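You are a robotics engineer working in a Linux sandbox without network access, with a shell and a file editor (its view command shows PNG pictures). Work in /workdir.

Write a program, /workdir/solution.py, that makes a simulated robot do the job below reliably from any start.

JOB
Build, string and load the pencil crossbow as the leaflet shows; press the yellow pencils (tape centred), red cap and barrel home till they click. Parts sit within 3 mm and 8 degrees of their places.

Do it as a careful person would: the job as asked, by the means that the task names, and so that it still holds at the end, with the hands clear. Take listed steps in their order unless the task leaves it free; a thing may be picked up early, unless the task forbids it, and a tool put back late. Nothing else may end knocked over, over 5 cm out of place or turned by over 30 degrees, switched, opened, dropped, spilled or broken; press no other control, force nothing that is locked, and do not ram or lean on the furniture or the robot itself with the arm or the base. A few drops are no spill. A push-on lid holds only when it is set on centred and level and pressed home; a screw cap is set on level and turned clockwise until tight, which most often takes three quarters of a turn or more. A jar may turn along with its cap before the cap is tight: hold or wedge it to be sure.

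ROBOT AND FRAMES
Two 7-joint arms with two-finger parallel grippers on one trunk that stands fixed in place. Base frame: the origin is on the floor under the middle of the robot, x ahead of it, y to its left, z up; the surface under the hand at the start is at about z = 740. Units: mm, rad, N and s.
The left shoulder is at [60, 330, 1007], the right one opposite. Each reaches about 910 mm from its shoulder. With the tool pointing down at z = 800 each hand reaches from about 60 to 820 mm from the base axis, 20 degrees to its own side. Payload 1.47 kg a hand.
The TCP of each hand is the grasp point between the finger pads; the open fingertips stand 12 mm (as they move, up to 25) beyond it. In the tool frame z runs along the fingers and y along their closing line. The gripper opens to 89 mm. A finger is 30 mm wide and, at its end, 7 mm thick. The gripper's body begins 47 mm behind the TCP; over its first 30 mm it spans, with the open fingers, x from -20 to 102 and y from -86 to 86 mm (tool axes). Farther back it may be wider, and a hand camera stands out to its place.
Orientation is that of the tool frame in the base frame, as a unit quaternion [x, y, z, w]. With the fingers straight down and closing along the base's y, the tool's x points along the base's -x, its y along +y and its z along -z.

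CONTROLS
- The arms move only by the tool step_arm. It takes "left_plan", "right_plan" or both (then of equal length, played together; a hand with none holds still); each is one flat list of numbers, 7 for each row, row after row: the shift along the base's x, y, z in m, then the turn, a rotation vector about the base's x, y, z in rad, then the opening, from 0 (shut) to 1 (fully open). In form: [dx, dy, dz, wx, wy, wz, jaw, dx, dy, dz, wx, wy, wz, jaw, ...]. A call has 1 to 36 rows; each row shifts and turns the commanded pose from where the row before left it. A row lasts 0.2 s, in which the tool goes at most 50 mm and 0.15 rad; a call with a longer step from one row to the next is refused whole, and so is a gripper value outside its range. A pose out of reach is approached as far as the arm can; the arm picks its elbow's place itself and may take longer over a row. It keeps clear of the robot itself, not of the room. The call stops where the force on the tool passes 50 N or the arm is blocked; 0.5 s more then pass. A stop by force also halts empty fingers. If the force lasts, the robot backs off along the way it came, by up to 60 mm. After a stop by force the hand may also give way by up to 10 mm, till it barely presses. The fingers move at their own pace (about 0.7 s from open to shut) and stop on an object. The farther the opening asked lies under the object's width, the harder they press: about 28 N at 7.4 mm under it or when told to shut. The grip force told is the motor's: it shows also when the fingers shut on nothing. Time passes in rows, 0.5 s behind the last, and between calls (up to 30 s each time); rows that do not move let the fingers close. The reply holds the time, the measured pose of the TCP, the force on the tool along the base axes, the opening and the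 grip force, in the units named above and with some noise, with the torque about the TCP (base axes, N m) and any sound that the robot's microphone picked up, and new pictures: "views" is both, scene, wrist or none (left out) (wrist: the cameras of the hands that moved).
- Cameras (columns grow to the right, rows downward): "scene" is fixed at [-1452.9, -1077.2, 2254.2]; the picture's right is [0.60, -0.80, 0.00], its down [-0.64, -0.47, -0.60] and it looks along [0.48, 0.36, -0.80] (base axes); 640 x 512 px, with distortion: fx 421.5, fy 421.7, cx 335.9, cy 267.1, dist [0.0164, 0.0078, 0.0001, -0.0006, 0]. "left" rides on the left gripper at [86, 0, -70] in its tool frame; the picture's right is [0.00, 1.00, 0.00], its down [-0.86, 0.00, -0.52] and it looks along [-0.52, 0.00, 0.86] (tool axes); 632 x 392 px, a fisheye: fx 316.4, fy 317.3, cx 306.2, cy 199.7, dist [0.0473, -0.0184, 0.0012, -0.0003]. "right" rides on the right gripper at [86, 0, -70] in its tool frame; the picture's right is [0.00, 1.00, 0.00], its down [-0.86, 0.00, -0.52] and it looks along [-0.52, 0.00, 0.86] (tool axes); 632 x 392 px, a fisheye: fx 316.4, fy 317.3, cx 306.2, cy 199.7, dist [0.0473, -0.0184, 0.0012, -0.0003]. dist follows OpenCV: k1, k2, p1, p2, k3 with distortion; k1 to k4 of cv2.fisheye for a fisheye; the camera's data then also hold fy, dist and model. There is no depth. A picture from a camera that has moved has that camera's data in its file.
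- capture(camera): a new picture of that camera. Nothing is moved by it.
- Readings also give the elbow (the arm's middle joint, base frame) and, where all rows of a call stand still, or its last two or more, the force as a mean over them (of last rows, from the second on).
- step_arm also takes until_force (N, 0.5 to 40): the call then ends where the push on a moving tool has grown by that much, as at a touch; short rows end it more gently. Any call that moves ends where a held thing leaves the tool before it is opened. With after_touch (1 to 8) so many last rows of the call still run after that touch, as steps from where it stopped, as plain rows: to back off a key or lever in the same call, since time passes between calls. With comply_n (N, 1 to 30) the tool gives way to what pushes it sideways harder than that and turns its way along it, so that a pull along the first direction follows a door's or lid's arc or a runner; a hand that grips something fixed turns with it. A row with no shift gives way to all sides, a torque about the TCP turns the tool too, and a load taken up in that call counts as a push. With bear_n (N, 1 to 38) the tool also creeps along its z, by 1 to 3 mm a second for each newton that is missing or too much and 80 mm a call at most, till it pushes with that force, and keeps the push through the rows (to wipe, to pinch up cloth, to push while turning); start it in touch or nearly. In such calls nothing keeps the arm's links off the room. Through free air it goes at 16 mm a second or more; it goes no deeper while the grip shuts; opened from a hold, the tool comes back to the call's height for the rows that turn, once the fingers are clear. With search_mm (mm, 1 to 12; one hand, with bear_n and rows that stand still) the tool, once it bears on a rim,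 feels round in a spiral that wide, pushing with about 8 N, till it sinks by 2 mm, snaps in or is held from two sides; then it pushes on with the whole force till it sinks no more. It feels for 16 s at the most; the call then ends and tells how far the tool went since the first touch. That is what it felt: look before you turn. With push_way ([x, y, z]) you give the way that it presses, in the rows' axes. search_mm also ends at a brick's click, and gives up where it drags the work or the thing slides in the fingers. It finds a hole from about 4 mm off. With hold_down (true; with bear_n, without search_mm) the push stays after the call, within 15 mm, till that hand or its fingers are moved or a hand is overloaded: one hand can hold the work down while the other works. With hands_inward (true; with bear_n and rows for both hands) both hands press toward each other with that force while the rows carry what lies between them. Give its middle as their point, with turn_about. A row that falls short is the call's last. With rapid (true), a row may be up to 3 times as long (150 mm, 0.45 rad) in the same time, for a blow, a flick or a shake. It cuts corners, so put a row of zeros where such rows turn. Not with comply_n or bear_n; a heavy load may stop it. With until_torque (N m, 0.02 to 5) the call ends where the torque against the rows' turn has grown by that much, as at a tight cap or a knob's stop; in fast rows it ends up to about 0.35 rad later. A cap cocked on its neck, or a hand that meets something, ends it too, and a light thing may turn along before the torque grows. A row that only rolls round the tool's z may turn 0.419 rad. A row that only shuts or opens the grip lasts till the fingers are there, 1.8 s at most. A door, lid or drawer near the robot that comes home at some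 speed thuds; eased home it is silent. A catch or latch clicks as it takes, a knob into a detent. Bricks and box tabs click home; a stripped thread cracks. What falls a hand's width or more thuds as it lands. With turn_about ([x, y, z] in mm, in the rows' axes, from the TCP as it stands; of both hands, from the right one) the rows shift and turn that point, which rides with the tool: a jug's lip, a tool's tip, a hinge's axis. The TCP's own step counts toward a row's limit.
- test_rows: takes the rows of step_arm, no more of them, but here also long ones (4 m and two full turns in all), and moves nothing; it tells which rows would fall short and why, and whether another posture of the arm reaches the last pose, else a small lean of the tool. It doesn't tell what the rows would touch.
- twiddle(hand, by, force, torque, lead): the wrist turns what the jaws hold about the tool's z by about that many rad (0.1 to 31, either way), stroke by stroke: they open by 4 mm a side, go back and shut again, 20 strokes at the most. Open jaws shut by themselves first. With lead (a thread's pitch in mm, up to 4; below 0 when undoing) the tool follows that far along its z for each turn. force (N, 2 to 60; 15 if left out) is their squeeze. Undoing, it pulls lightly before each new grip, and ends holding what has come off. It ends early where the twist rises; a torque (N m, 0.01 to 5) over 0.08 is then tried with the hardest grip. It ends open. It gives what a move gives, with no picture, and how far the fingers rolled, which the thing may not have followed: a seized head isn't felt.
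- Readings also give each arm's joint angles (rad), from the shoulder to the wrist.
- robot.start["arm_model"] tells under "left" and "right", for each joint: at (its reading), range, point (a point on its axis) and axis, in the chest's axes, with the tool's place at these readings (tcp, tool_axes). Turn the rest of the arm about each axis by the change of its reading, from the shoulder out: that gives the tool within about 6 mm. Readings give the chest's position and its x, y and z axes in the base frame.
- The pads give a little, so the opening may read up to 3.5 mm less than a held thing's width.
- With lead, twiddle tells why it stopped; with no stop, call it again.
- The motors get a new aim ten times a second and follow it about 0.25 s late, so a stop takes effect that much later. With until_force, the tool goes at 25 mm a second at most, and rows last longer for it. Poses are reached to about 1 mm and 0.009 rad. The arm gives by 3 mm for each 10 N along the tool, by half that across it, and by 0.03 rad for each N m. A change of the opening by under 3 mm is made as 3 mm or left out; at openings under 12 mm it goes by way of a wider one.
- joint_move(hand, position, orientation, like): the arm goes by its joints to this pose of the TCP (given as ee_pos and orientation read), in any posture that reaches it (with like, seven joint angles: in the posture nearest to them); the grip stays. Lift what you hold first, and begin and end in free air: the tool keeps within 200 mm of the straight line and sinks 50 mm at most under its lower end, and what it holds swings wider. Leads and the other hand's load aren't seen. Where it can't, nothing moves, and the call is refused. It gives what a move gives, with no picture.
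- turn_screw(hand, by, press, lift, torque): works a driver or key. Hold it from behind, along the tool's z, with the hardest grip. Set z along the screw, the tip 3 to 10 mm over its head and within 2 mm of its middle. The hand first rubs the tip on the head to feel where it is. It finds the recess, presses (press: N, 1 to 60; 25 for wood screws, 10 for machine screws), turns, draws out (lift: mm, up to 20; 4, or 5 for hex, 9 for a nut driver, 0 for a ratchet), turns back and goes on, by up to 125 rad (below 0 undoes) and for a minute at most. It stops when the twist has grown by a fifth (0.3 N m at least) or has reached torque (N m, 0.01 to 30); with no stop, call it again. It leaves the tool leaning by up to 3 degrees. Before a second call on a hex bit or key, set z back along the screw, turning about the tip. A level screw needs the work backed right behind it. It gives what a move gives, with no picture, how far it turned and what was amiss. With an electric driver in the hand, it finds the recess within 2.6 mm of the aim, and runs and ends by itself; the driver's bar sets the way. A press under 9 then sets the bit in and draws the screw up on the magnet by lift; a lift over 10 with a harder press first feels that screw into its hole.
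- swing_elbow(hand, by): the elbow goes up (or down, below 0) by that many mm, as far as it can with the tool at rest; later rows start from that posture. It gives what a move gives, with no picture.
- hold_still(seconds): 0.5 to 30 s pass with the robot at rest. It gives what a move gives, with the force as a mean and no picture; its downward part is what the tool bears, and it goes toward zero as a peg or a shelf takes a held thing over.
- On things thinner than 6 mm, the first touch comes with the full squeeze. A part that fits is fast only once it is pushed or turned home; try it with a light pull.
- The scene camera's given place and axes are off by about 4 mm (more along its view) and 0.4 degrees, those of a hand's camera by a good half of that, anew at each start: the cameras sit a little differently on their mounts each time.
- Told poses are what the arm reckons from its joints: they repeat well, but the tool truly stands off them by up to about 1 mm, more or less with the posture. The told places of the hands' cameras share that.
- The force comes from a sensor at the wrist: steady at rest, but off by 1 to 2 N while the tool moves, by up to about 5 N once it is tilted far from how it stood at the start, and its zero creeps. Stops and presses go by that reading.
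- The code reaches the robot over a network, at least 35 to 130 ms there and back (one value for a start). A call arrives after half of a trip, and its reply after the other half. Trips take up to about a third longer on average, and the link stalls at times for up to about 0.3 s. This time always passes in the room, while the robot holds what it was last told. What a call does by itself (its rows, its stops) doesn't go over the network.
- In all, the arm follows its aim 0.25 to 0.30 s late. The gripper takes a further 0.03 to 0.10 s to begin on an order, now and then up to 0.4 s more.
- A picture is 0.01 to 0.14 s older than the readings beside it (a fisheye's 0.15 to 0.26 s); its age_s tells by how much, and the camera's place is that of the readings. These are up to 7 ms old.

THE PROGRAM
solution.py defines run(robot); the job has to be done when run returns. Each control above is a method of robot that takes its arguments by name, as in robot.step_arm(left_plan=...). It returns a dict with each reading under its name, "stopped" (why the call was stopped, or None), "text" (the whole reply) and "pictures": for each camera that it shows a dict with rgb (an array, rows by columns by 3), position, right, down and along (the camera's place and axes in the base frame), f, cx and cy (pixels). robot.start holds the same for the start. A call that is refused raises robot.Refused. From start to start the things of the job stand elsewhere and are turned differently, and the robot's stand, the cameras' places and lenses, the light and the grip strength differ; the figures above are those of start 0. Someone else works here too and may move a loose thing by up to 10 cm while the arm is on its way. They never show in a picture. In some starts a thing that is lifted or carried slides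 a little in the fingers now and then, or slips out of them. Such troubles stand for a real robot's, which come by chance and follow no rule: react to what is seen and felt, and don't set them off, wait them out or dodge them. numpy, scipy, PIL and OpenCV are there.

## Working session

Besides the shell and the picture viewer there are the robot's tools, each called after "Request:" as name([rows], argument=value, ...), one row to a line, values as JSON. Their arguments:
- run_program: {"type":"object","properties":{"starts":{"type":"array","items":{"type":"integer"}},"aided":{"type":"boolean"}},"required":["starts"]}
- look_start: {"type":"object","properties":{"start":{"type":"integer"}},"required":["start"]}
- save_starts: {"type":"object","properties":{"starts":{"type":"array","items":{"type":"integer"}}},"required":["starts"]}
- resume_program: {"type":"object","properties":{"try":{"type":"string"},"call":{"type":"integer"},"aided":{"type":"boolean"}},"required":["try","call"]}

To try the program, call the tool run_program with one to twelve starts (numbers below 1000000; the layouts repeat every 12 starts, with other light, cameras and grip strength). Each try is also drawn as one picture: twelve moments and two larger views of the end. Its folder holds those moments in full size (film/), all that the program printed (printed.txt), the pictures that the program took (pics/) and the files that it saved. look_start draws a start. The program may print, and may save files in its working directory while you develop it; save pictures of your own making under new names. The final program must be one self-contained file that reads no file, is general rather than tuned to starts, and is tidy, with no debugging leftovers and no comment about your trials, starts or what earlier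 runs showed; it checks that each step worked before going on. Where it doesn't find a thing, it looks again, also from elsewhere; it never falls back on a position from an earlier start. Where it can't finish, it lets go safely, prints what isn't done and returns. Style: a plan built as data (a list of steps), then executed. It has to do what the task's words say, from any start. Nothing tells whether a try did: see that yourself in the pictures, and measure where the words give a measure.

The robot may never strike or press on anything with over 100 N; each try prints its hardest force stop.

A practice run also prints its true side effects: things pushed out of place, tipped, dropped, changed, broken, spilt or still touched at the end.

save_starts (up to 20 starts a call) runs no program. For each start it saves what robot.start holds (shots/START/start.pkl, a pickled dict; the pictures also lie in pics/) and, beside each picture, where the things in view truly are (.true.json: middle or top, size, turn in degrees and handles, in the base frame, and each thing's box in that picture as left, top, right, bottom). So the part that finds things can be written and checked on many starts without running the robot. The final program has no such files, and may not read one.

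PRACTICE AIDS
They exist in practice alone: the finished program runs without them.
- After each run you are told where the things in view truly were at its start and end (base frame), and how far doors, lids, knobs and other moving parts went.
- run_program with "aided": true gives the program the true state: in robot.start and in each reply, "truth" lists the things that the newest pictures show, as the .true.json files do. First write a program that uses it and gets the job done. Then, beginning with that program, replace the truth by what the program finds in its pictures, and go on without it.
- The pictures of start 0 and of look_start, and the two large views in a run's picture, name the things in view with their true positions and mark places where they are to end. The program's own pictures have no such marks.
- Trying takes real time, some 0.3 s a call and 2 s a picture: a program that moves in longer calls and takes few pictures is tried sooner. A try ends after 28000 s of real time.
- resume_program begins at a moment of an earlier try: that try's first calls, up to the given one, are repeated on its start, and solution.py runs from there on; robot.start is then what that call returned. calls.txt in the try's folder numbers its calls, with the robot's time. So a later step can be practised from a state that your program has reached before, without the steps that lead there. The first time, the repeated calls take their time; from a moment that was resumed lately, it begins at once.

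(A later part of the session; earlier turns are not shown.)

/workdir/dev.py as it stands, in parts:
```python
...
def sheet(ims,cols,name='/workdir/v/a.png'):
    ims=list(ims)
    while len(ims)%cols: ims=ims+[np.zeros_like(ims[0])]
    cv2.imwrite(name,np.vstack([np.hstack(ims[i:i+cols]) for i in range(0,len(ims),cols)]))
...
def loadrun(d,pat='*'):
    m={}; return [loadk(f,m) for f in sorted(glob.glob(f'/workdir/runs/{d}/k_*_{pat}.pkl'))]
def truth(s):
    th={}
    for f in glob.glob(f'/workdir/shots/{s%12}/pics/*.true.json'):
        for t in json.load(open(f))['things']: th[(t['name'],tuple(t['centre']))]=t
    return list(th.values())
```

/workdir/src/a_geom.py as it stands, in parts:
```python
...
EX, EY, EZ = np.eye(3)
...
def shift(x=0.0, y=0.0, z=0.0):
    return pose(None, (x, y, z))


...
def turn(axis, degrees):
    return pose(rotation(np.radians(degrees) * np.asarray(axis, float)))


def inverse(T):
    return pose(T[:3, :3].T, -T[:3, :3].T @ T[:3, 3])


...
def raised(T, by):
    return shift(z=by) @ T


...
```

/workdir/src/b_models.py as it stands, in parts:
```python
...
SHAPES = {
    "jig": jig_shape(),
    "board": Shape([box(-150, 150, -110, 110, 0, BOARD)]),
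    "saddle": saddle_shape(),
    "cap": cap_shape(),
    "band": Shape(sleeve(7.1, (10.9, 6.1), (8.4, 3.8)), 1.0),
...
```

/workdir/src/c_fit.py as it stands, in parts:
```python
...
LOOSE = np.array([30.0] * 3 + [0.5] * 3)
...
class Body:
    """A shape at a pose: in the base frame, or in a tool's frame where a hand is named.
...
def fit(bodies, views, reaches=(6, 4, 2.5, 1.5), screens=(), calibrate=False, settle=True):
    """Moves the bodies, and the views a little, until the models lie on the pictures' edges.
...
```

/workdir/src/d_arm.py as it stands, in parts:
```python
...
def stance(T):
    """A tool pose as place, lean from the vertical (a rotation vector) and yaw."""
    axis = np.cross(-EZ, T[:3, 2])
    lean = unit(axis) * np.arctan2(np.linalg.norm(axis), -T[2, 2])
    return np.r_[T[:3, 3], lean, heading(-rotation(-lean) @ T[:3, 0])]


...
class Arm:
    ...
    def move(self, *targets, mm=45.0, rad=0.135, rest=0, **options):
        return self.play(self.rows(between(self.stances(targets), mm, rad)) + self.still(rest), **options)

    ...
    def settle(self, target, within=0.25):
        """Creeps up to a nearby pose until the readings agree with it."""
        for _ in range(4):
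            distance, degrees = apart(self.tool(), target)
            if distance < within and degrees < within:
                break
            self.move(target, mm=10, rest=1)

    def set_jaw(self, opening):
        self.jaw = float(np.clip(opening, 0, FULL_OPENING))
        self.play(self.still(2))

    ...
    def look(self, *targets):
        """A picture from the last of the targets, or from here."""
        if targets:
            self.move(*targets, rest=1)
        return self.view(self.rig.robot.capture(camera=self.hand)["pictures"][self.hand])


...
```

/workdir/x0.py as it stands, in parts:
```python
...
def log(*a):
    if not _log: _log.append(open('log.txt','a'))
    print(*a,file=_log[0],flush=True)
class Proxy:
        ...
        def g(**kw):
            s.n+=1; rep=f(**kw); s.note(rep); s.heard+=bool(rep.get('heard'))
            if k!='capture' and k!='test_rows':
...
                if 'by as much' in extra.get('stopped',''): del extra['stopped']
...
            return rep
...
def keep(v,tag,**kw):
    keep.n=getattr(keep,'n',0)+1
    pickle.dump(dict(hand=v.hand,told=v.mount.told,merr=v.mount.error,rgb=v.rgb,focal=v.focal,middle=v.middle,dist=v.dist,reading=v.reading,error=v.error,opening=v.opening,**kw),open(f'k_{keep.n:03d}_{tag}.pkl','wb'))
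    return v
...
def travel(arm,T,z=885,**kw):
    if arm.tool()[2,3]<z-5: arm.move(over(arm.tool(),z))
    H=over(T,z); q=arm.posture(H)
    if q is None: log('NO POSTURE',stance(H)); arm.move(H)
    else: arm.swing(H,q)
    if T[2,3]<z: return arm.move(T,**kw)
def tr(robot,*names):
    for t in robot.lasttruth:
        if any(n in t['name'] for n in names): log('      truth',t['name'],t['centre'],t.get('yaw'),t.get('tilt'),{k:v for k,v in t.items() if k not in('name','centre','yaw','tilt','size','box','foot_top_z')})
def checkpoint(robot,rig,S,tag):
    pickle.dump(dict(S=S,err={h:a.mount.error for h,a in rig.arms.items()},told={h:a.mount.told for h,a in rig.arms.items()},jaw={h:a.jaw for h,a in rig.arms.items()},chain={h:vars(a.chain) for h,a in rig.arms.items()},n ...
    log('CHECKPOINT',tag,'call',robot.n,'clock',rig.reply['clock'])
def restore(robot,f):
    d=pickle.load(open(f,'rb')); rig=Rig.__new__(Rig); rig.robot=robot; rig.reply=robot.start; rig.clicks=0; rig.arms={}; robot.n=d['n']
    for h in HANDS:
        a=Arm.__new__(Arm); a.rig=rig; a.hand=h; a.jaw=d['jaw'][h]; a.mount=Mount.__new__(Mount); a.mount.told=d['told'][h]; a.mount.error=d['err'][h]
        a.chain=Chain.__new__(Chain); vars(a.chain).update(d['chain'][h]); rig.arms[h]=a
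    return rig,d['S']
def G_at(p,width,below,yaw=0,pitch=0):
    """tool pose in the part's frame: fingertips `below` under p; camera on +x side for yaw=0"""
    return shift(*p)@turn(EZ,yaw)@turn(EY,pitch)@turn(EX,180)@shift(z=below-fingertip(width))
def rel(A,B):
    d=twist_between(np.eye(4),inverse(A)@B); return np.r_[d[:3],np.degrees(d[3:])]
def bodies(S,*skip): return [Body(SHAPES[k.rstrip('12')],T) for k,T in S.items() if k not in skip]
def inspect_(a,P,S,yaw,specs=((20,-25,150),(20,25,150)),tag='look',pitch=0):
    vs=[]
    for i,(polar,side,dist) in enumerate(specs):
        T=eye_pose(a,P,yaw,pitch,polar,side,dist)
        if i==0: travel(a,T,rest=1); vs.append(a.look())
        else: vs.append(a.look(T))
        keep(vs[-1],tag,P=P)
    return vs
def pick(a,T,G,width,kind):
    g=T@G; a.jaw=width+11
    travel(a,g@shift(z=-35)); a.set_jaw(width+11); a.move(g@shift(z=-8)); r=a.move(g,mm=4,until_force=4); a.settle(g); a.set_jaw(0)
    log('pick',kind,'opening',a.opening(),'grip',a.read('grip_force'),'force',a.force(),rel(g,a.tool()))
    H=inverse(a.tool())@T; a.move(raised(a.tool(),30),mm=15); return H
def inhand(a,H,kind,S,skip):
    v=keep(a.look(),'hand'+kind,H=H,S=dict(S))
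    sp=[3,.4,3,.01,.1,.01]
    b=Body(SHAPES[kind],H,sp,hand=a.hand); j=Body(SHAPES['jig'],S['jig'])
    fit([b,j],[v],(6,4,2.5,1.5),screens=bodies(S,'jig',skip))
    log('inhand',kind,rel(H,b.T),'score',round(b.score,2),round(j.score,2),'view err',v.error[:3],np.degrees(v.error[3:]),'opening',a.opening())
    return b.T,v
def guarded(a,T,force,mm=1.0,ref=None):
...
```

```bash
cd /workdir && cat x0.py x1.py dev.py mk.py; tail -30 runs/011_start0/calls.txt; head -5 runs/011_start0/calls.txt
```

```text
import pickle, time, os
np.set_printoptions(suppress=True,precision=2,linewidth=170)
def colour_map(v,c): return None
_log=[]
def log(*a):
    if not _log: _log.append(open('log.txt','a'))
    print(*a,file=_log[0],flush=True)
class Proxy:
    def __init__(s,r,n=0): s.r=r; s.n=n; s.start=r.start; s.Refused=r.Refused; s.truth={}; s.note(r.start); s.heard=0
    def note(s,rep):
        if rep.get('truth'): s.lasttruth=rep['truth']
    def __getattr__(s,k):
        f=getattr(s.r,k)
        def g(**kw):
            s.n+=1; rep=f(**kw); s.note(rep); s.heard+=bool(rep.get('heard'))
            if k!='capture' and k!='test_rows':
                extra={a:b for a,b in rep.items() if not a.startswith(('left_','right_','chest','stopped in','stops so')) and 'joints allow' not in a and a not in('text','pictures','truth','clock') and b is not None}
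                if 'by as much' in extra.get('stopped',''): del extra['stopped']
                if extra: log('   #',s.n,rep['clock'],extra)
            if k=='test_rows' and 'every row' not in rep['text']: log('   #',s.n,rep['text'][:260])
            return rep
        return g
def keep(v,tag,**kw):
    keep.n=getattr(keep,'n',0)+1
    pickle.dump(dict(hand=v.hand,told=v.mount.told,merr=v.mount.error,rgb=v.rgb,focal=v.focal,middle=v.middle,dist=v.dist,reading=v.reading,error=v.error,opening=v.opening,**kw),open(f'k_{keep.n:03d}_{tag}.pkl','wb'))
    return v
def eye_pose(arm,P,yaw,pitch,polar,side,dist):
    """tool pose that sees P at this polar angle from tool z and sideways angle"""
    R=turn(EZ,yaw)@turn(EY,-pitch)@DOWN
    d=unit([-np.tan(np.radians(polar)),np.tan(np.radians(side))/np.cos(np.radians(polar)),1])
    return shift(*(np.array(P,float)-R[:3,:3]@(arm.mount.place()[:3,3]+dist*d)))@R
def over(T,z): 
    U=T.copy(); U[2,3]=max(z,T[2,3]); return U
def travel(arm,T,z=885,**kw):
    if arm.tool()[2,3]<z-5: arm.move(over(arm.tool(),z))
    H=over(T,z); q=arm.posture(H)
    if q is None: log('NO POSTURE',stance(H)); arm.move(H)
    else: arm.swing(H,q)
    if T[2,3]<z: return arm.move(T,**kw)
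def tr(robot,*names):
    for t in robot.lasttruth:
        if any(n in t['name'] for n in names): log('      truth',t['name'],t['centre'],t.get('yaw'),t.get('tilt'),{k:v for k,v in t.items() if k not in('name','centre','yaw','tilt','size','box','foot_top_z')})
def checkpoint(robot,rig,S,tag):
    pickle.dump(dict(S=S,err={h:a.mount.error for h,a in rig.arms.items()},told={h:a.mount.told for h,a in rig.arms.items()},jaw={h:a.jaw for h,a in rig.arms.items()},chain={h:vars(a.chain) for h,a in rig.arms.items()},n=robot.n),open(f'cp_{tag}.pkl','wb'))
    log('CHECKPOINT',tag,'call',robot.n,'clock',rig.reply['clock'])
def restore(robot,f):
    d=pickle.load(open(f,'rb')); rig=Rig.__new__(Rig); rig.robot=robot; rig.reply=robot.start; rig.clicks=0; rig.arms={}; robot.n=d['n']
    for h in HANDS:
        a=Arm.__new__(Arm); a.rig=rig; a.hand=h; a.jaw=d['jaw'][h]; a.mount=Mount.__new__(Mount); a.mount.told=d['told'][h]; a.mount.error=d['err'][h]
        a.chain=Chain.__new__(Chain); vars(a.chain).update(d['chain'][h]); rig.arms[h]=a
    return rig,d['S']
def G_at(p,width,below,yaw=0,pitch=0):
    """tool pose in the part's frame: fingertips `below` under p; camera on +x side for yaw=0"""
    return shift(*p)@turn(EZ,yaw)@turn(EY,pitch)@turn(EX,180)@shift(z=below-fingertip(width))
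def rel(A,B):
    d=twist_between(np.eye(4),inverse(A)@B); return np.r_[d[:3],np.degrees(d[3:])]
def bodies(S,*skip): return [Body(SHAPES[k.rstrip('12')],T) for k,T in S.items() if k not in skip]
def inspect_(a,P,S,yaw,specs=((20,-25,150),(20,25,150)),tag='look',pitch=0):
    vs=[]
    for i,(polar,side,dist) in enumerate(specs):
        T=eye_pose(a,P,yaw,pitch,polar,side,dist)
        if i==0: travel(a,T,rest=1); vs.append(a.look())
        else: vs.append(a.look(T))
        keep(vs[-1],tag,P=P)
    return vs
def pick(a,T,G,width,kind):
    g=T@G; a.jaw=width+11
    travel(a,g@shift(z=-35)); a.set_jaw(width+11); a.move(g@shift(z=-8)); r=a.move(g,mm=4,until_force=4); a.settle(g); a.set_jaw(0)
    log('pick',kind,'opening',a.opening(),'grip',a.read('grip_force'),'force',a.force(),rel(g,a.tool()))
    H=inverse(a.tool())@T; a.move(raised(a.tool(),30),mm=15); return H
def inhand(a,H,kind,S,skip):
    v=keep(a.look(),'hand'+kind,H=H,S=dict(S))
    sp=[3,.4,3,.01,.1,.01]
    b=Body(SHAPES[kind],H,sp,hand=a.hand); j=Body(SHAPES['jig'],S['jig'])
    fit([b,j],[v],(6,4,2.5,1.5),screens=bodies(S,'jig',skip))
    log('inhand',kind,rel(H,b.T),'score',round(b.score,2),round(j.score,2),'view err',v.error[:3],np.degrees(v.error[3:]),'opening',a.opening())
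    return b.T,v
def guarded(a,T,force,mm=1.0,ref=None):
    t=a.tool(); r=a.move(T,mm=mm,until_force=force); log('  guarded',force,'->',r and r[:18],'short',rel(T,a.tool()) if ref is None else rel(ref,a.tool()),'F',a.force(),'clicks',a.rig.clicks); return r
def run(robot):
    t0=time.time()
    robot=Proxy(robot); rig,S=restore(robot,'/workdir/runs/010_start0/cp_yellow2.pkl'); L,R=rig.arms['left'],rig.arms['right']
    J=S['jig']
    for k in ('saddle','yellow1','yellow2'): S[k]=raised(S[k],.3)
    ROD=[30,30,30,.001,.1,.1]
    def check(a,k,goal,yaw,P=None,sp=LOOSE):
        j=a.jaw; a.jaw=89
        v=inspect_(a,goal[:3,3] if P is None else P,S,yaw,tag='after'+k); b=fit([Body(SHAPES[k.rstrip('12')],goal,sp),Body(SHAPES['jig'],J)],v,screens=bodies(S,'jig',k)); log('placed',k,rel(goal,b.T),round(b.score,2)); S[k]=b.T
    def press(a,T,op,forces):
        a.jaw=op; travel(a,raised(T,10)); a.set_jaw(op); a.settle(raised(T,5)); c=robot.heard
        for f in forces:
            guarded(a,raised(T,-15),f,mm=.8,ref=T)
            if robot.heard>c: break
        a.move(raised(T,30))
    press(L,J@G_at((0,0,60),38,0,yaw=180),38,(10,13,16,20,25))
    for k,y,below,drop in (('green1',4.2,5,0),('green2',-4.2,4,7.8)):
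        H=pick(L,S[k],G_at((-15,0,0),8,below),8,k)
        goal=J@shift(-63.6,y,63.5)@turn(EZ,180)
        travel(L,raised(goal@inverse(H),25),rest=1); inhand(L,H,'green',S,k)
        T=goal@inverse(H); L.settle(raised(T,12)); guarded(L,raised(T,drop-1),2,ref=T); keep(L.look(),'low'); L.set_jaw(14); L.move(raised(T,40)); S[k]=goal
        check(L,k,goal,180,sp=ROD); tr(robot,'stock')
    travel(L,PARK['left'])
    checkpoint(robot,rig,S,'green')
    R.jaw=89
    v=inspect_(R,[551,-160,754],S,-60,((20,-25,150),(20,25,150),(42,0,150))); best=[]
    for a in (-15,0,15):
      for c in (-15,0,15):
        best.append(fit([Body(SHAPES['cap'],shift(551,-160,754)@turn(EZ,111)@turn(EY,a)@turn(EX,c)@shift(-19,0,-8),LOOSE)],v,(12,10,8,6,4,3,2),settle=False))
    b=max(best,key=lambda b:b.score); fit([b],v); log('cap',b.T,b.score); S['cap']=b.T
    H=pick(R,S['cap'],G_at((0,0,9.2),34.2,7,yaw=0),34.2,'cap')
    goal=J@shift(z=61.8)
    travel(R,raised(goal@inverse(H),25),rest=1); H,_=inhand(R,H,'cap',S,'cap')
    T=goal@inverse(H); R.settle(raised(T,9)); 
    checkpoint(robot,rig,S,'capheld'); c=robot.heard
    for f in (2,5,10,15,20,25):
        guarded(R,raised(T,-12),f,ref=T)
        if robot.heard>c: break
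    keep(R.look(),'low'); R.set_jaw(42); R.move(raised(T,40)); S['cap']=goal
    check(R,'cap',goal,-90); tr(robot,'cap','stock','taped','saddle')
    checkpoint(robot,rig,S,'cap')
    log('real',time.time()-t0,'sim',rig.reply['clock'],'calls',robot.n)
import sys,glob,os,pickle,json,inspect,time
import numpy as np
np.set_printoptions(suppress=True,precision=2,linewidth=170)
for _f in sorted(glob.glob('/workdir/src/*.py')):
    exec(compile(open(_f).read(),_f,'exec'),globals())
from scipy.optimize import least_squares
def ld(f): return np.load(f,allow_pickle=True).item()
def defaults(f): return {k:v.default for k,v in inspect.signature(f).parameters.items()}
def crop(view,P,half,size=400,bodies=(),gain=1.15,label=None,fing=True):
    P=np.array(P,float); C=view.camera(); o=C[:3,3]; z=P-o; D=np.linalg.norm(z); z/=D
    x=-C[:3,0]; x=unit(x-z*(x@z)); y=np.cross(z,x)
    g=(np.arange(size)-(size-1)/2)/(size/2)*half
    u,v=np.meshgrid(g,g); m=view.project(P+u[...,None]*x+v[...,None]*y).astype(np.float32)
    im=cv2.remap(np.ascontiguousarray(view.rgb[:,:,::-1]),m[...,0],m[...,1],cv2.INTER_CUBIC)
    im=np.clip(255*(im/255.)**0.8*gain,0,255).astype(np.uint8)
    others=list(bodies)+([Body(fingers(view.opening),np.eye(4),hand=view.hand)] if fing else [])
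    for k,b in enumerate(bodies):
        if b.seen_at(view) is None: continue
        idx,_=visible_edges(view,b,others); d=apply(b.seen_at(view),b.shape.points[idx])-o; d=d*(D/(d@z))[:,None]
        for p in np.stack([d@x,d@y],-1)/half*(size/2)+(size-1)/2:
            if abs(p).max()<5000: cv2.circle(im,(int(p[0]*4),int(p[1]*4)),4,[(255,255,0),(255,0,255),(0,255,255),(0,255,0)][k%4],-1,cv2.LINE_AA,2)
    if label is not None: cv2.putText(im,str(label),(5,18),0,0.55,(0,0,255),2)
    return im
def sheet(ims,cols,name='/workdir/v/a.png'):
    ims=list(ims)
    while len(ims)%cols: ims=ims+[np.zeros_like(ims[0])]
    cv2.imwrite(name,np.vstack([np.hstack(ims[i:i+cols]) for i in range(0,len(ims),cols)]))
def fitdims(fn,par,free,groups,reaches=(3,2,1.5),spacing=1,screens=(),wprior=0.3):
    """groups: list of (body, views); the body's shape is replaced"""
    par=dict(par)
    for reach in reaches:
        sh=Shape(fn(**par),spacing); obs=[]
        for b,vs in groups:
            b.shape=sh
            for v in vs:
                m=measure(v,b,[b]+list(screens)+list(getattr(b,'screens',[])),reach)
                if m: obs.append((groups.index((b,vs)),v,sh.source[m[0]],m[1],m[2],m[4]*m[5]))
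        G=len(groups); N=len(obs)
        def res(x):
            p=dict(par); p.update(zip(free,x[6*G+3*N:])); V=np.vstack(fn(**p)); out=[]
            for i,(gi,v,s,u,n,q) in enumerate(obs):
                b=groups[gi][0]; T=b.seen_at(v)@nudged(np.eye(4),x[6*gi:6*gi+6]*[1,1,1,.03,.03,.03]*(b.spread is not None))
                a,c=V[s[:,0].astype(int)],V[s[:,1].astype(int)]
                out.append(((v.project(apply(T,a+(c-a)*s[:,2:])+x[6*G+3*i:6*G+3*i+3]*(b.hand is None))-u)*n).sum(1)*np.sqrt(q))
            return np.r_[np.concatenate(out),x[:6*G]*.05,x[6*G:6*G+3*N]*2,wprior*(x[6*G+3*N:]-x0[6*G+3*N:])]
        x0=np.r_[np.zeros(6*G+3*N),[par[k] for k in free]]
        r=least_squares(res,x0,loss='cauchy',f_scale=max(.4,reach/5),max_nfev=10); x=r.x
        for gi,(b,vs) in enumerate(groups): b.T=b.T@nudged(np.eye(4),x[6*gi:6*gi+6]*[1,1,1,.03,.03,.03]*(b.spread is not None))
        par.update(zip(free,x[6*G+3*N:]))
    print(fn.__name__,'med',np.median(np.abs(r.fun)).round(3),{k:round(float(v),2) for k,v in par.items()})
    for b,vs in groups: b.shape=Shape(fn(**par),spacing)
    return par
def loadk(f,mounts=None):
    d=pickle.load(open(f,'rb')); v=View.__new__(View)
    mounts={} if mounts is None else mounts
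    if d['hand'] not in mounts:
        m=Mount.__new__(Mount); m.told=d['told']; m.error=d['merr'].copy(); mounts[d['hand']]=m
    v.mount=mounts[d['hand']]
    for k in ('hand','rgb','focal','middle','dist','reading','error','opening'): setattr(v,k,d[k])
    v.smooth=cv2.GaussianBlur(255*(v.rgb.astype(np.float32)/255)**1.6,(0,0),0.7); v.size=np.array(v.rgb.shape[1::-1]); v.maps={}; v.raw=d; v.tag=f[:-4].split('_')[-1]; v.file=f
    return v
def loadrun(d,pat='*'):
    m={}; return [loadk(f,m) for f in sorted(glob.glob(f'/workdir/runs/{d}/k_*_{pat}.pkl'))]
def truth(s):
    th={}
    for f in glob.glob(f'/workdir/shots/{s%12}/pics/*.true.json'):
        for t in json.load(open(f))['things']: th[(t['name'],tuple(t['centre']))]=t
    return list(th.values())
"""mk.py [extra.py ...] -> solution.py"""
import sys,glob
parts=[open(f).read().strip('\n') for f in sorted(glob.glob('/workdir/src/*.py'))+sys.argv[1:]]
open('/workdir/solution.py','w').write('\n\n\n'.join(parts)+'\n')
compile(open('/workdir/solution.py').read(),'s','exec')
249 309.6 s step_arm
250 310.7 s step_arm
251 311.7 s step_arm
252 312.7 s step_arm
253 313.8 s step_arm
254 315.2 s step_arm
255 316.2 s step_arm
256 317.2 s step_arm
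257 322.7 s joint_move
258 323.8 s step_arm
259 323.8 s capture
260 325.1 s step_arm
261 326.1 s step_arm
262 327.2 s step_arm
263 328.2 s step_arm
264 330.7 s step_arm
265 332.2 s step_arm
266 334.5 s step_arm
267 337.6 s step_arm
268 341.1 s step_arm
269 344.5 s step_arm
270 344.6 s capture
271 346.7 s step_arm
272 347.5 s step_arm
273 348.9 s step_arm
274 353.4 s joint_move
275 354.4 s step_arm
276 354.5 s capture
277 355.9 s step_arm
278 355.9 s capture
1 2.7 s joint_move
2 4.5 s joint_move
3 4.5 s capture
4 6.2 s step_arm
5 6.2 s capture
```

```bash
cd /workdir && ls start0/pics v runs | head -80; cat runs/011_start0/log.txt | tail -40; python -c "
from dev import *
for t in truth(0): print(t)
"
```

```text
runs:
002_start0
003_start0
004_start0
005_start0
007_start0
008_start0
008_start1
008_start10
008_start11
008_start2
008_start3
008_start4
008_start5
008_start6
008_start7
008_start8
008_start9
009_start3
010_start0
011_start0

start0/pics:
000_left.json
000_left.png
000_right.json
000_right.png
000_scene.json
000_scene.png

v:
a.png
b.png
leaf0.png
leaf1.png
leaf2.png
m0.png
m0b.png
m1.png
m1b.png
panel1.png
panel10.png
panel11.png
panel12.png
panel2.png
panel3.png
panel4.png
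panel5.png
panel6.png
panel7.png
panel8.png
panel9.png
  guarded 10 -> stopped in row 12  short [-0.1  -0.11 -1.11  0.24 -0.13  0.06] F [-0.7  0.2  1.2] clicks 0
  guarded 13 -> stopped in row 9 ( short [-0.08  0.29 -1.11 -0.07  0.2   0.06] F [-0.2  0.5  1.2] clicks 0
   # 174 222.7 {'heard': 'snap'}
  guarded 16 -> stopped in row 11  short [-0.07  0.39 -1.11 -0.07  0.2   0.06] F [-0.7  0.5  1.5] clicks 0
pick green1 opening 8.0 grip 28.3 force [0.2 0.2 0.3] [-0.19  0.42  0.08 -0.11 -0.16 -0.08]
inhand green [-0.02 -0.57  0.65  0.13  0.21 -0.01] score 0.65 0.68 view err [-0.02  0.16  0.32] [ 0.04 -0.01 -0.03] opening 8.0
  guarded 2 -> stopped in row 14  short [ 0.12 -0.28  0.67 -0.13  0.05  0.21] F [ 0.1 -0.1  0.2] clicks 0
placed green1 [-0.08 -0.23  0.39 -0.   -0.1  -0.2 ] 0.69
      truth stock pencil [384.0, 457.0, 765.0] 2.0 0 {}
      truth stock pencil [397.0, 202.0, 804.0] 86.0 0 {}
pick green2 opening 8.0 grip 28.1 force [0.  0.  0.6] [ 0.01 -0.58  0.65 -0.35  0.22  0.08]
inhand green [-0.15  0.17  0.22  0.2   0.16 -0.09] score 0.65 0.7 view err [-0.04 -0.07  0.22] [ 0.03  0.01 -0.02] opening 8.0
  guarded 2 -> stopped in row 5 ( short [ 0.4  -0.18 -9.1   0.03 -0.08 -0.43] F [0.1 0.1 0.2] clicks 0
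placed green2 [-0.11  0.11  0.61 -0.   -0.19  0.13] 0.74
      truth stock pencil [388.0, 203.0, 804.0] 86.0 0 {}
      truth stock pencil [396.0, 203.0, 804.0] 86.0 0 {}
CHECKPOINT green call 236 clock 295.9
cap [[  -0.36   -0.88    0.31  555.05]
 [   0.93   -0.34    0.11 -178.86]
 [   0.      0.33    0.94  746.25]
 [   0.      0.      0.      1.  ]] 0.7673169490413955
pick cap opening 34.6 grip 28.2 force [-0.3  0.3  0. ] [ 0.24  0.09  0.38  0.33 -0.08  0.03]
inhand cap [-0.37  0.13 -0.37  0.56 -0.02  0.  ] score 0.64 0.75 view err [0.03 0.   0.44] [-0.02  0.01  0.03] opening 34.6
CHECKPOINT capheld call 263 clock 328.2
  guarded 2 -> stopped in row 10  short [-0.17 -0.07 -1.3   0.24  0.3  -0.14] F [-0.3  0.4  0.6] clicks 0
  guarded 5 -> stopped in row 5 ( short [-0.25  0.14 -1.3   0.15  0.06  0.1 ] F [0.  0.2 0.8] clicks 0
  guarded 10 -> stopped in row 8 ( short [-0.89 -0.31 -1.3   0.15  0.06  0.03] F [-0.3 -0.2  1.6] clicks 0
  guarded 15 -> stopped in row 13  short [-0.46  0.06 -1.3   0.06 -0.18  0.03] F [0.2 0.2 1.6] clicks 0
  guarded 20 -> stopped in row 14  short [-0.6  -0.44 -1.2  -0.26 -0.01  0.1 ] F [0.1 0.  2.3] clicks 0
  guarded 25 -> None short [-1.44 -1.08 -0.3  -0.1  -0.18  0.03] F [-3.8 -5.  21.1] clicks 0
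placed cap [-0.49  0.57  1.67  0.42 -0.06 -0.06] 0.78
      truth stock pencil [388.0, 203.0, 804.0] 86.0 0 {}
      truth stock pencil [396.0, 203.0, 804.0] 86.0 0 {}
      truth cross saddle [388.0, 140.0, 798.0] -94.0 0 {}
      truth taped pencil [388.0, 144.0, 797.0] -94.0 0 {}
      truth taped pencil [387.0, 135.0, 797.0] -94.0 0 {}
      truth cross cap [387.0, 121.0, 811.0] -94.0 0 {}
CHECKPOINT cap call 278 clock 355.9
real 199.17279148101807 sim 355.9 calls 278
{'name': 'crossbow jig', 'centre': [391.0, 184.0, 774.0], 'size': [240.0, 175.0, 68.0], 'yaw': -94.0, 'tilt': 0, 'foot_top_z': [740.0, 808.0], 'box': [80, -35, 322, 149]}
{'name': 'stock pencil', 'centre': [384.0, 457.0, 765.0], 'size': [175.0, 8.0, 7.0], 'yaw': 2.0, 'tilt': 0, 'foot_top_z': [761.0, 768.0], 'box': [420, -25, 479, 135]}
{'name': 'stock pencil', 'centre': [385.0, 417.0, 765.0], 'size': [175.0, 8.0, 7.0], 'yaw': 2.0, 'tilt': 0, 'foot_top_z': [761.0, 768.0], 'box': [392, -27, 441, 133]}
{'name': 'cross saddle', 'centre': [350.0, -267.0, 750.0], 'size': [28.0, 28.0, 20.0], 'yaw': -61.0, 'tilt': 0, 'foot_top_z': [740.0, 760.0], 'box': [-45, 64, -19, 98]}
{'name': 'wound band', 'centre': [530.0, 202.0, 746.0], 'size': [22.0, 14.0, 12.0], 'yaw': -32.0, 'tilt': 0, 'foot_top_z': [740.0, 752.0], 'box': [223, 156, 242, 177]}
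{'name': 'wound band', 'centre': [405.0, -88.0, 755.0], 'size': [22.0, 14.0, 12.0], 'yaw': -90.0, 'tilt': 0, 'foot_top_z': [749.0, 761.0], 'box': [24, 89, 44, 104]}
{'name': 'banded clothes peg', 'centre': [334.0, -55.0, 763.0], 'size': [72.0, 22.0, 28.0], 'yaw': 116.0, 'tilt': 0, 'foot_top_z': [749.0, 777.0], 'box': [14, 21, 59, 66]}
{'name': 'string tip', 'centre': [333.0, 24.0, 751.0], 'size': [23.0, 23.0, 29.0], 'yaw': 16.0, 'tilt': 90, 'foot_top_z': [740.0, 763.0], 'box': [72, 11, 105, 42]}
{'name': 'string tip', 'centre': [350.0, -7.0, 763.0], 'size': [23.0, 23.0, 29.0], 'yaw': 101.0, 'tilt': 0, 'foot_top_z': [749.0, 778.0], 'box': [51, 33, 82, 62]}
{'name': 'eraser-tipped dart', 'centre': [320.0, 375.0, 766.0], 'size': [97.0, 12.0, 12.0], 'yaw': -178.0, 'tilt': 0, 'foot_top_z': [760.0, 772.0], 'box': [371, -53, 399, 39]}
{'name': 'taped pencil', 'centre': [382.0, 537.0, 765.0], 'size': [8.0, 175.0, 7.0], 'yaw': -88.0, 'tilt': 0, 'foot_top_z': [761.0, 768.0], 'box': [470, -17, 543, 139]}
{'name': 'taped pencil', 'centre': [383.0, 497.0, 765.0], 'size': [8.0, 175.0, 7.0], 'yaw': -88.0, 'tilt': 0, 'foot_top_z': [761.0, 768.0], 'box': [446, -21, 513, 136]}
{'name': 'cross cap', 'centre': [551.0, -160.0, 754.0], 'size': [72.0, 34.0, 16.0], 'yaw': 111.0, 'tilt': 20, 'foot_top_z': [740.0, 767.0], 'box': [16, 176, 46, 200]}
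{'name': 'short barrel', 'centre': [446.0, 378.0, 765.0], 'size': [80.0, 8.0, 8.0], 'yaw': 2.0, 'tilt': 14, 'foot_top_z': [760.0, 770.0], 'box': [370, 72, 386, 142]}
{'name': 'clip board', 'centre': [400.0, -103.0, 750.0], 'size': [220.0, 300.0, 19.0], 'yaw': -90.0, 'tilt': 0, 'foot_top_z': [740.0, 759.0], 'box': [-55, -53, 147, 189]}
{'name': 'bowstring', 'centre': [327.0, 5.0, 753.0], 'corners': [[305.0, 10.0, 750.0], [307.0, -9.0, 750.0], [352.0, -6.0, 775.0], [344.0, 16.0, 754.0]], 'top_z': 775.0, 'box': [54, 3, 90, 54]}
```

View /workdir/start0/pics/000_right.png

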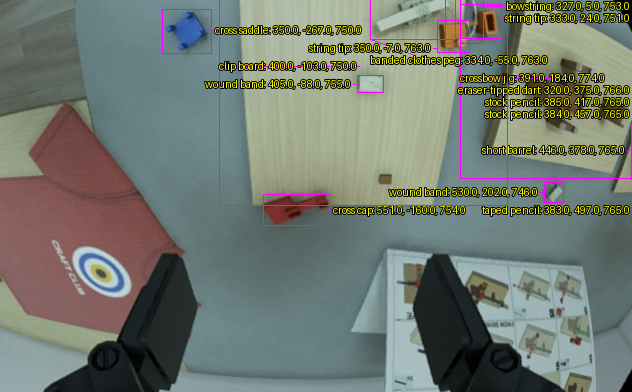

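```bash
cd /workdir && python -c "
import cv2,numpy as np
ims=[cv2.resize(cv2.imread(f'v/panel{i}.png'),(400,330)) for i in range(1,13)]
cv2.imwrite('v/a.png',np.vstack([np.hstack(ims[i:i+4]) for i in range(0,12,4)]))
"
```

```text
(no output)
```

View /workdir/v/a.png

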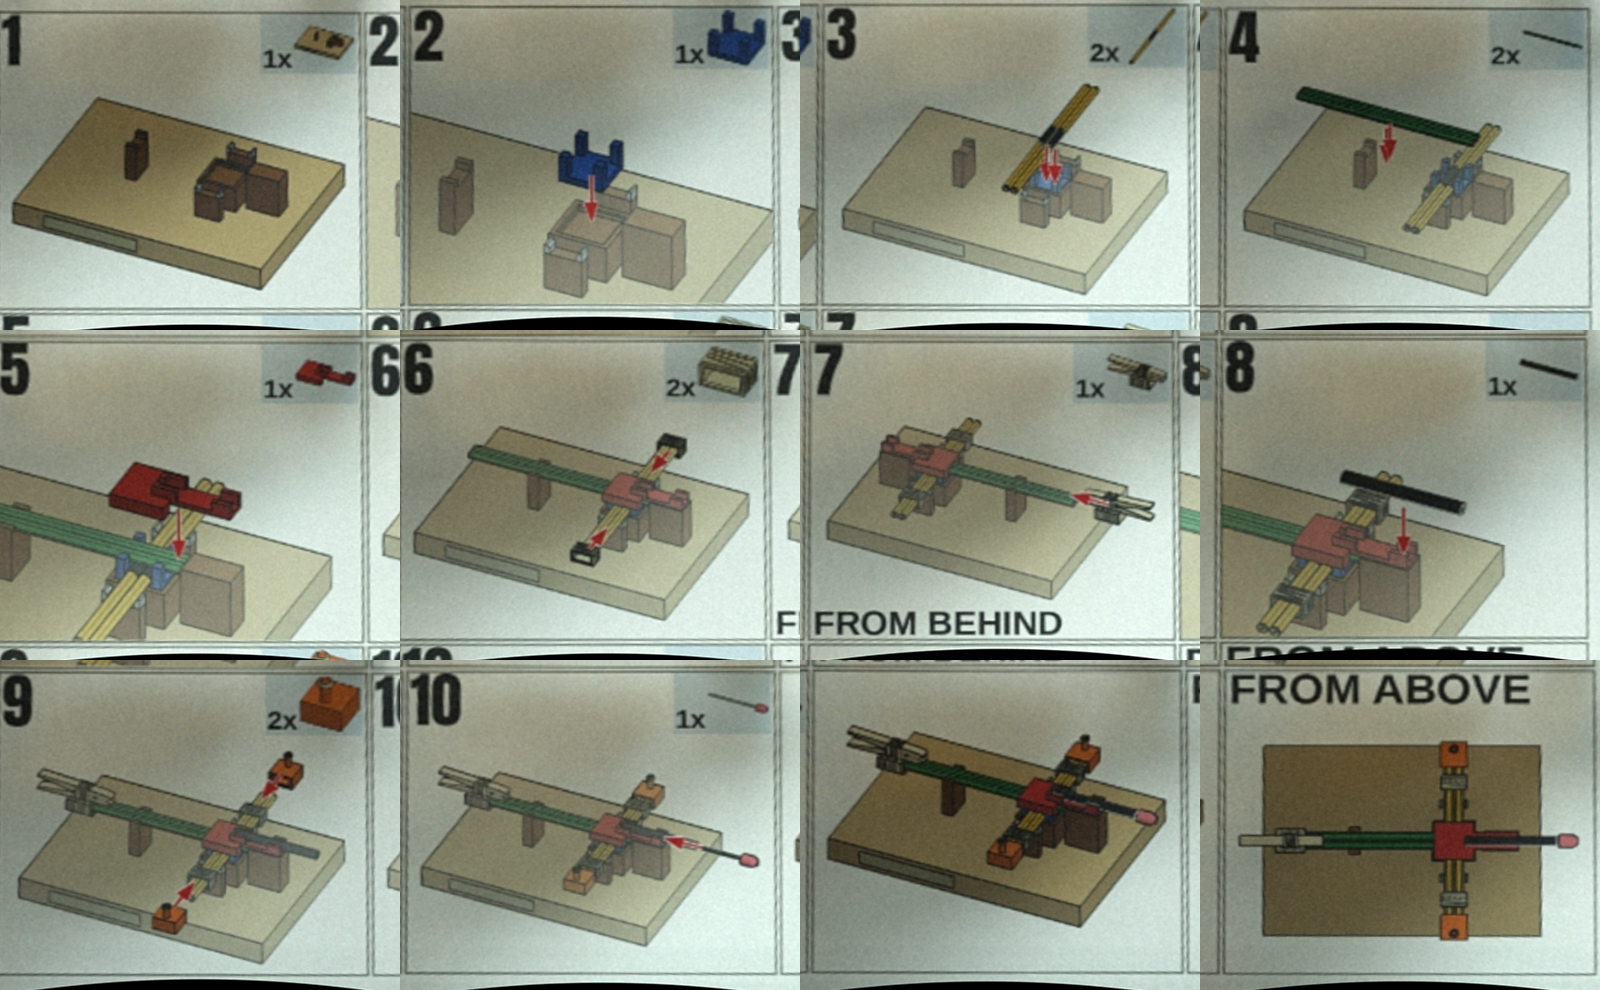

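```bash
cd /workdir && cat >> x0.py <<'EOF'
ROD=[30,30,30,.001,.1,.1]
def check(a,S,k,goal,yaw,P=None,sp=LOOSE):
    a.jaw=89
    v=inspect_(a,goal[:3,3] if P is None else P,S,yaw,tag='after'+k); b=fit([Body(SHAPES[k.rstrip('12')],goal,sp),Body(SHAPES['jig'],S['jig'],[3,3,.01,.0001,.0001,.02])],v,screens=bodies(S,'jig',k)); log('placed',k,rel(goal,b.T),round(b.score,2)); S[k]=b.T
def press(a,T,op,forces):
    robot=a.rig.robot
    a.jaw=op; travel(a,raised(T,10)); a.set_jaw(op); a.settle(raised(T,5)); c=robot.heard
    for f in forces:
        guarded(a,raised(T,-15),f,mm=.8,ref=T)
        if robot.heard>c: break
    a.move(raised(T,30))
def locate(a,S,kind,P,yaw,guesses,specs=((20,-25,150),(20,25,150),(42,0,150))):
    a.jaw=89; v=inspect_(a,P,S,yaw,specs,tag='find'+kind)
    best=[fit([Body(SHAPES[kind],shift(*P)@g@shift(*-SHAPES[kind].centre),LOOSE)],v,(12,10,8,6,4,3,2),settle=False) for g in guesses]
    b=max(best,key=lambda b:b.score); fit([b],v); log('found',kind,b.T[:3],round(b.score,2)); return b.T
EOF
cat > x1.py <<'EOF'
def run(robot):
    t0=time.time()
    robot=Proxy(robot); rig,S=restore(robot,'/workdir/runs/011_start0/cp_cap.pkl'); L,R=rig.arms['left'],rig.arms['right']
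    J=S['jig']
    press(R,J@G_at((-2,0,72),0,0,yaw=90),0,(10,15,20,25,30,35))
    check(R,S,'cap',J@shift(z=61.8),-90); tr(robot,'cap')
    checkpoint(robot,rig,S,'cappressed')
    # band on the board
    B=locate(R,S,'band',[405,-88,755],0,[turn(EZ,a) for a in (0,)])
    H=pick(R,B,G_at((0,0,0),21.8,4,yaw=0)@shift(5,0,0),21.8,'band')
    goal=J@shift(0,53.8,56.9)@turn(EZ,90)
    log('tool yaw',stance(goal@inverse(H)))
    pre=goal@shift(87.5-53.8+7.1+6)
    travel(R,raised(pre@inverse(H),10),rest=1); H2,_=inhand(R,H,'band',S,'band')
    T=goal@inverse(H2); Tp=pre@inverse(H2); R.settle(Tp); keep(R.look(),'pre')
    checkpoint(robot,rig,dict(S,H=H2),'bandheld')
    for f in (2,4,8):
        if not guarded(R,T,f,ref=T): break
        keep(R.look(),'stop')
    keep(R.look(),'low'); R.set_jaw(30); R.move(raised(T,40))
    check(R,S,'band1',goal,-90); tr(robot,'band','jig')
    checkpoint(robot,rig,S,'band1')
    log('real',time.time()-t0,'sim',rig.reply['clock'],'calls',robot.n)
EOF
python mk.py x0.py x1.py
```

```text
(no output)
```

Request:
resume_program(try="011_start0", call=278, aided=true)

```text
start 0: the program ran to its end; ended at 446 s after 63 calls; force stops 0; side effects: none; picture: runs/012_start0/film.png
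truly, at the start (base frame, mm): crossbow jig middle [391.0, 184.0, 774.0], turned -94.0 degrees; stock pencil middle [384.0, 457.0, 765.0], turned 2.0 degrees; stock pencil middle [385.0, 417.0, 765.0], turned 2.0 degrees; cross saddle middle [350.0, -267.0, 750.0], turned -61.0 degrees; wound band middle [530.0, 202.0, 746.0], turned -32.0 degrees; wound band middle [405.0, -88.0, 755.0], turned -90.0 degrees; banded clothes peg middle [334.0, -55.0, 763.0], turned 116.0 degrees; string tip middle [333.0, 24.0, 751.0], turned 16.0 degrees; string tip middle [350.0, -7.0, 763.0], turned 101.0 degrees; eraser-tipped dart middle [320.0, 375.0, 766.0], turned -178.0 degrees; taped pencil middle [382.0, 537.0, 765.0], turned -88.0 degrees; taped pencil middle [383.0, 497.0, 765.0], turned -88.0 degrees; cross cap middle [551.0, -160.0, 754.0], turned 111.0 degrees; short barrel middle [446.0, 378.0, 765.0], turned 2.0 degrees; clip board middle [400.0, -103.0, 750.0], turned -90.0 degrees; bowstring middle [327.0, 5.0, 753.0]
truly, at the end (base frame, mm): crossbow jig middle [360.0, 193.0, 774.0], turned -98.0 degrees; stock pencil middle [359.0, 211.0, 804.0], turned 82.0 degrees; stock pencil middle [367.0, 210.0, 804.0], turned 82.0 degrees; cross saddle middle [354.0, 148.0, 798.0], turned -98.0 degrees; wound band middle [530.0, 202.0, 746.0], turned -32.0 degrees; wound band middle [443.0, 136.0, 795.0], turned -94.0 degrees; banded clothes peg middle [334.0, -55.0, 763.0], turned 116.0 degrees; string tip middle [333.0, 24.0, 751.0], turned 16.0 degrees; string tip middle [350.0, -7.0, 763.0], turned 101.0 degrees; eraser-tipped dart middle [320.0, 375.0, 766.0], turned -178.0 degrees; taped pencil middle [354.0, 152.0, 797.0], turned -98.0 degrees; taped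 pencil middle [353.0, 144.0, 797.0], turned -98.0 degrees; cross cap middle [351.0, 129.0, 810.0], turned -98.0 degrees; short barrel middle [446.0, 378.0, 765.0], turned 2.0 degrees; bowstring middle [327.0, 5.0, 753.0]; clip board middle [400.0, -103.0, 750.0], turned -90.0 degrees
```

```bash
cd /workdir && cat runs/012_start0/log.txt; python -c "
from dev import *
colour_map=lambda v,c:None
vs=loadrun('012_start0'); print([v.tag for v in vs])
ims=[cv2.putText(np.ascontiguousarray(v.rgb[:,:,::-1]),v.tag,(5,20),0,.6,(0,0,255),2) for v in vs[5:]]
sheet(ims,3)
"
```

```text
  guarded 10 -> stopped in row 16  short [ 0.47 -0.89 -0.62  0.53 -0.02  0.05] F [-0.6 -0.4  1.8] clicks 0
  guarded 15 -> stopped in row 14  short [ 0.45 -1.19 -0.52  0.3  -0.01  0.05] F [-0.7 -0.9  3. ] clicks 0
  guarded 20 -> stopped in row 19  short [ 0.45 -1.19 -0.52  0.31  0.1  -0.06] F [-0.6 -0.5  3.3] clicks 0
   # 290 382.0 {'heard': 'snap'}
  guarded 25 -> None short [ 0.24 -1.37  1.28  0.08  0.23 -0.06] F [-5.9 -6.4 24.3] clicks 0
placed cap [ 1.01 -0.83  0.29  0.34 -0.42 -0.14] 0.61
      truth cross cap [386.0, 118.0, 810.0] -94.0 0 {}
CHECKPOINT cappressed call 297 clock 389.6
found band [[  0.99  -0.01  -0.13 405.58]
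 [  0.01   1.    -0.   -88.36]
 [  0.13   0.     0.99 756.17]] 0.55
pick band opening 20.9 grip 27.9 force [-0.2  0.   0.1] [-0.3   0.1   0.21 -0.21 -0.08 -0.1 ]
tool yaw [445.96 134.52 817.57  -0.     0.     0.   176.02]
inhand band [-1.73 -0.21 -1.35 -0.03  7.51 -0.07] score 0.65 0.54 view err [0.61 1.66 0.32] [ 0.12 -0.05 -0.12] opening 20.9
CHECKPOINT bandheld call 326 clock 422.1
  guarded 2 -> stopped in row 8 ( short [41.64 -0.49  4.89  0.18  0.14  0.11] F [ 0.4 -0.4  0.3] clicks 0
  guarded 4 -> stopped in row 6 ( short [39.78  0.43  5.65  0.2   0.37 -0.01] F [-1.4 -2.2 -0.1] clicks 0
  guarded 8 -> None short [ 1.76 -0.65  1.3  -0.13  0.04 -0.37] F [ 3.1 -2.4 -0.7] clicks 0
placed band1 [ 0.56  0.81  0.82  0.95 -3.22  1.28] 0.43
      truth crossbow jig [360.0, 193.0, 774.0] -98.0 0 {}
      truth wound band [530.0, 202.0, 746.0] -32.0 0 {}
      truth wound band [443.0, 136.0, 795.0] -94.0 17 {}
      truth banded clothes peg [334.0, -55.0, 763.0] 116.0 0 {}
CHECKPOINT band1 call 341 clock 446.1
real 94.96289134025574 sim 446.1 calls 341
['aftercap', 'aftercap', 'findband', 'findband', 'findband', 'handband', 'pre', 'stop', 'stop', 'low', 'afterband1', 'afterband1']
```

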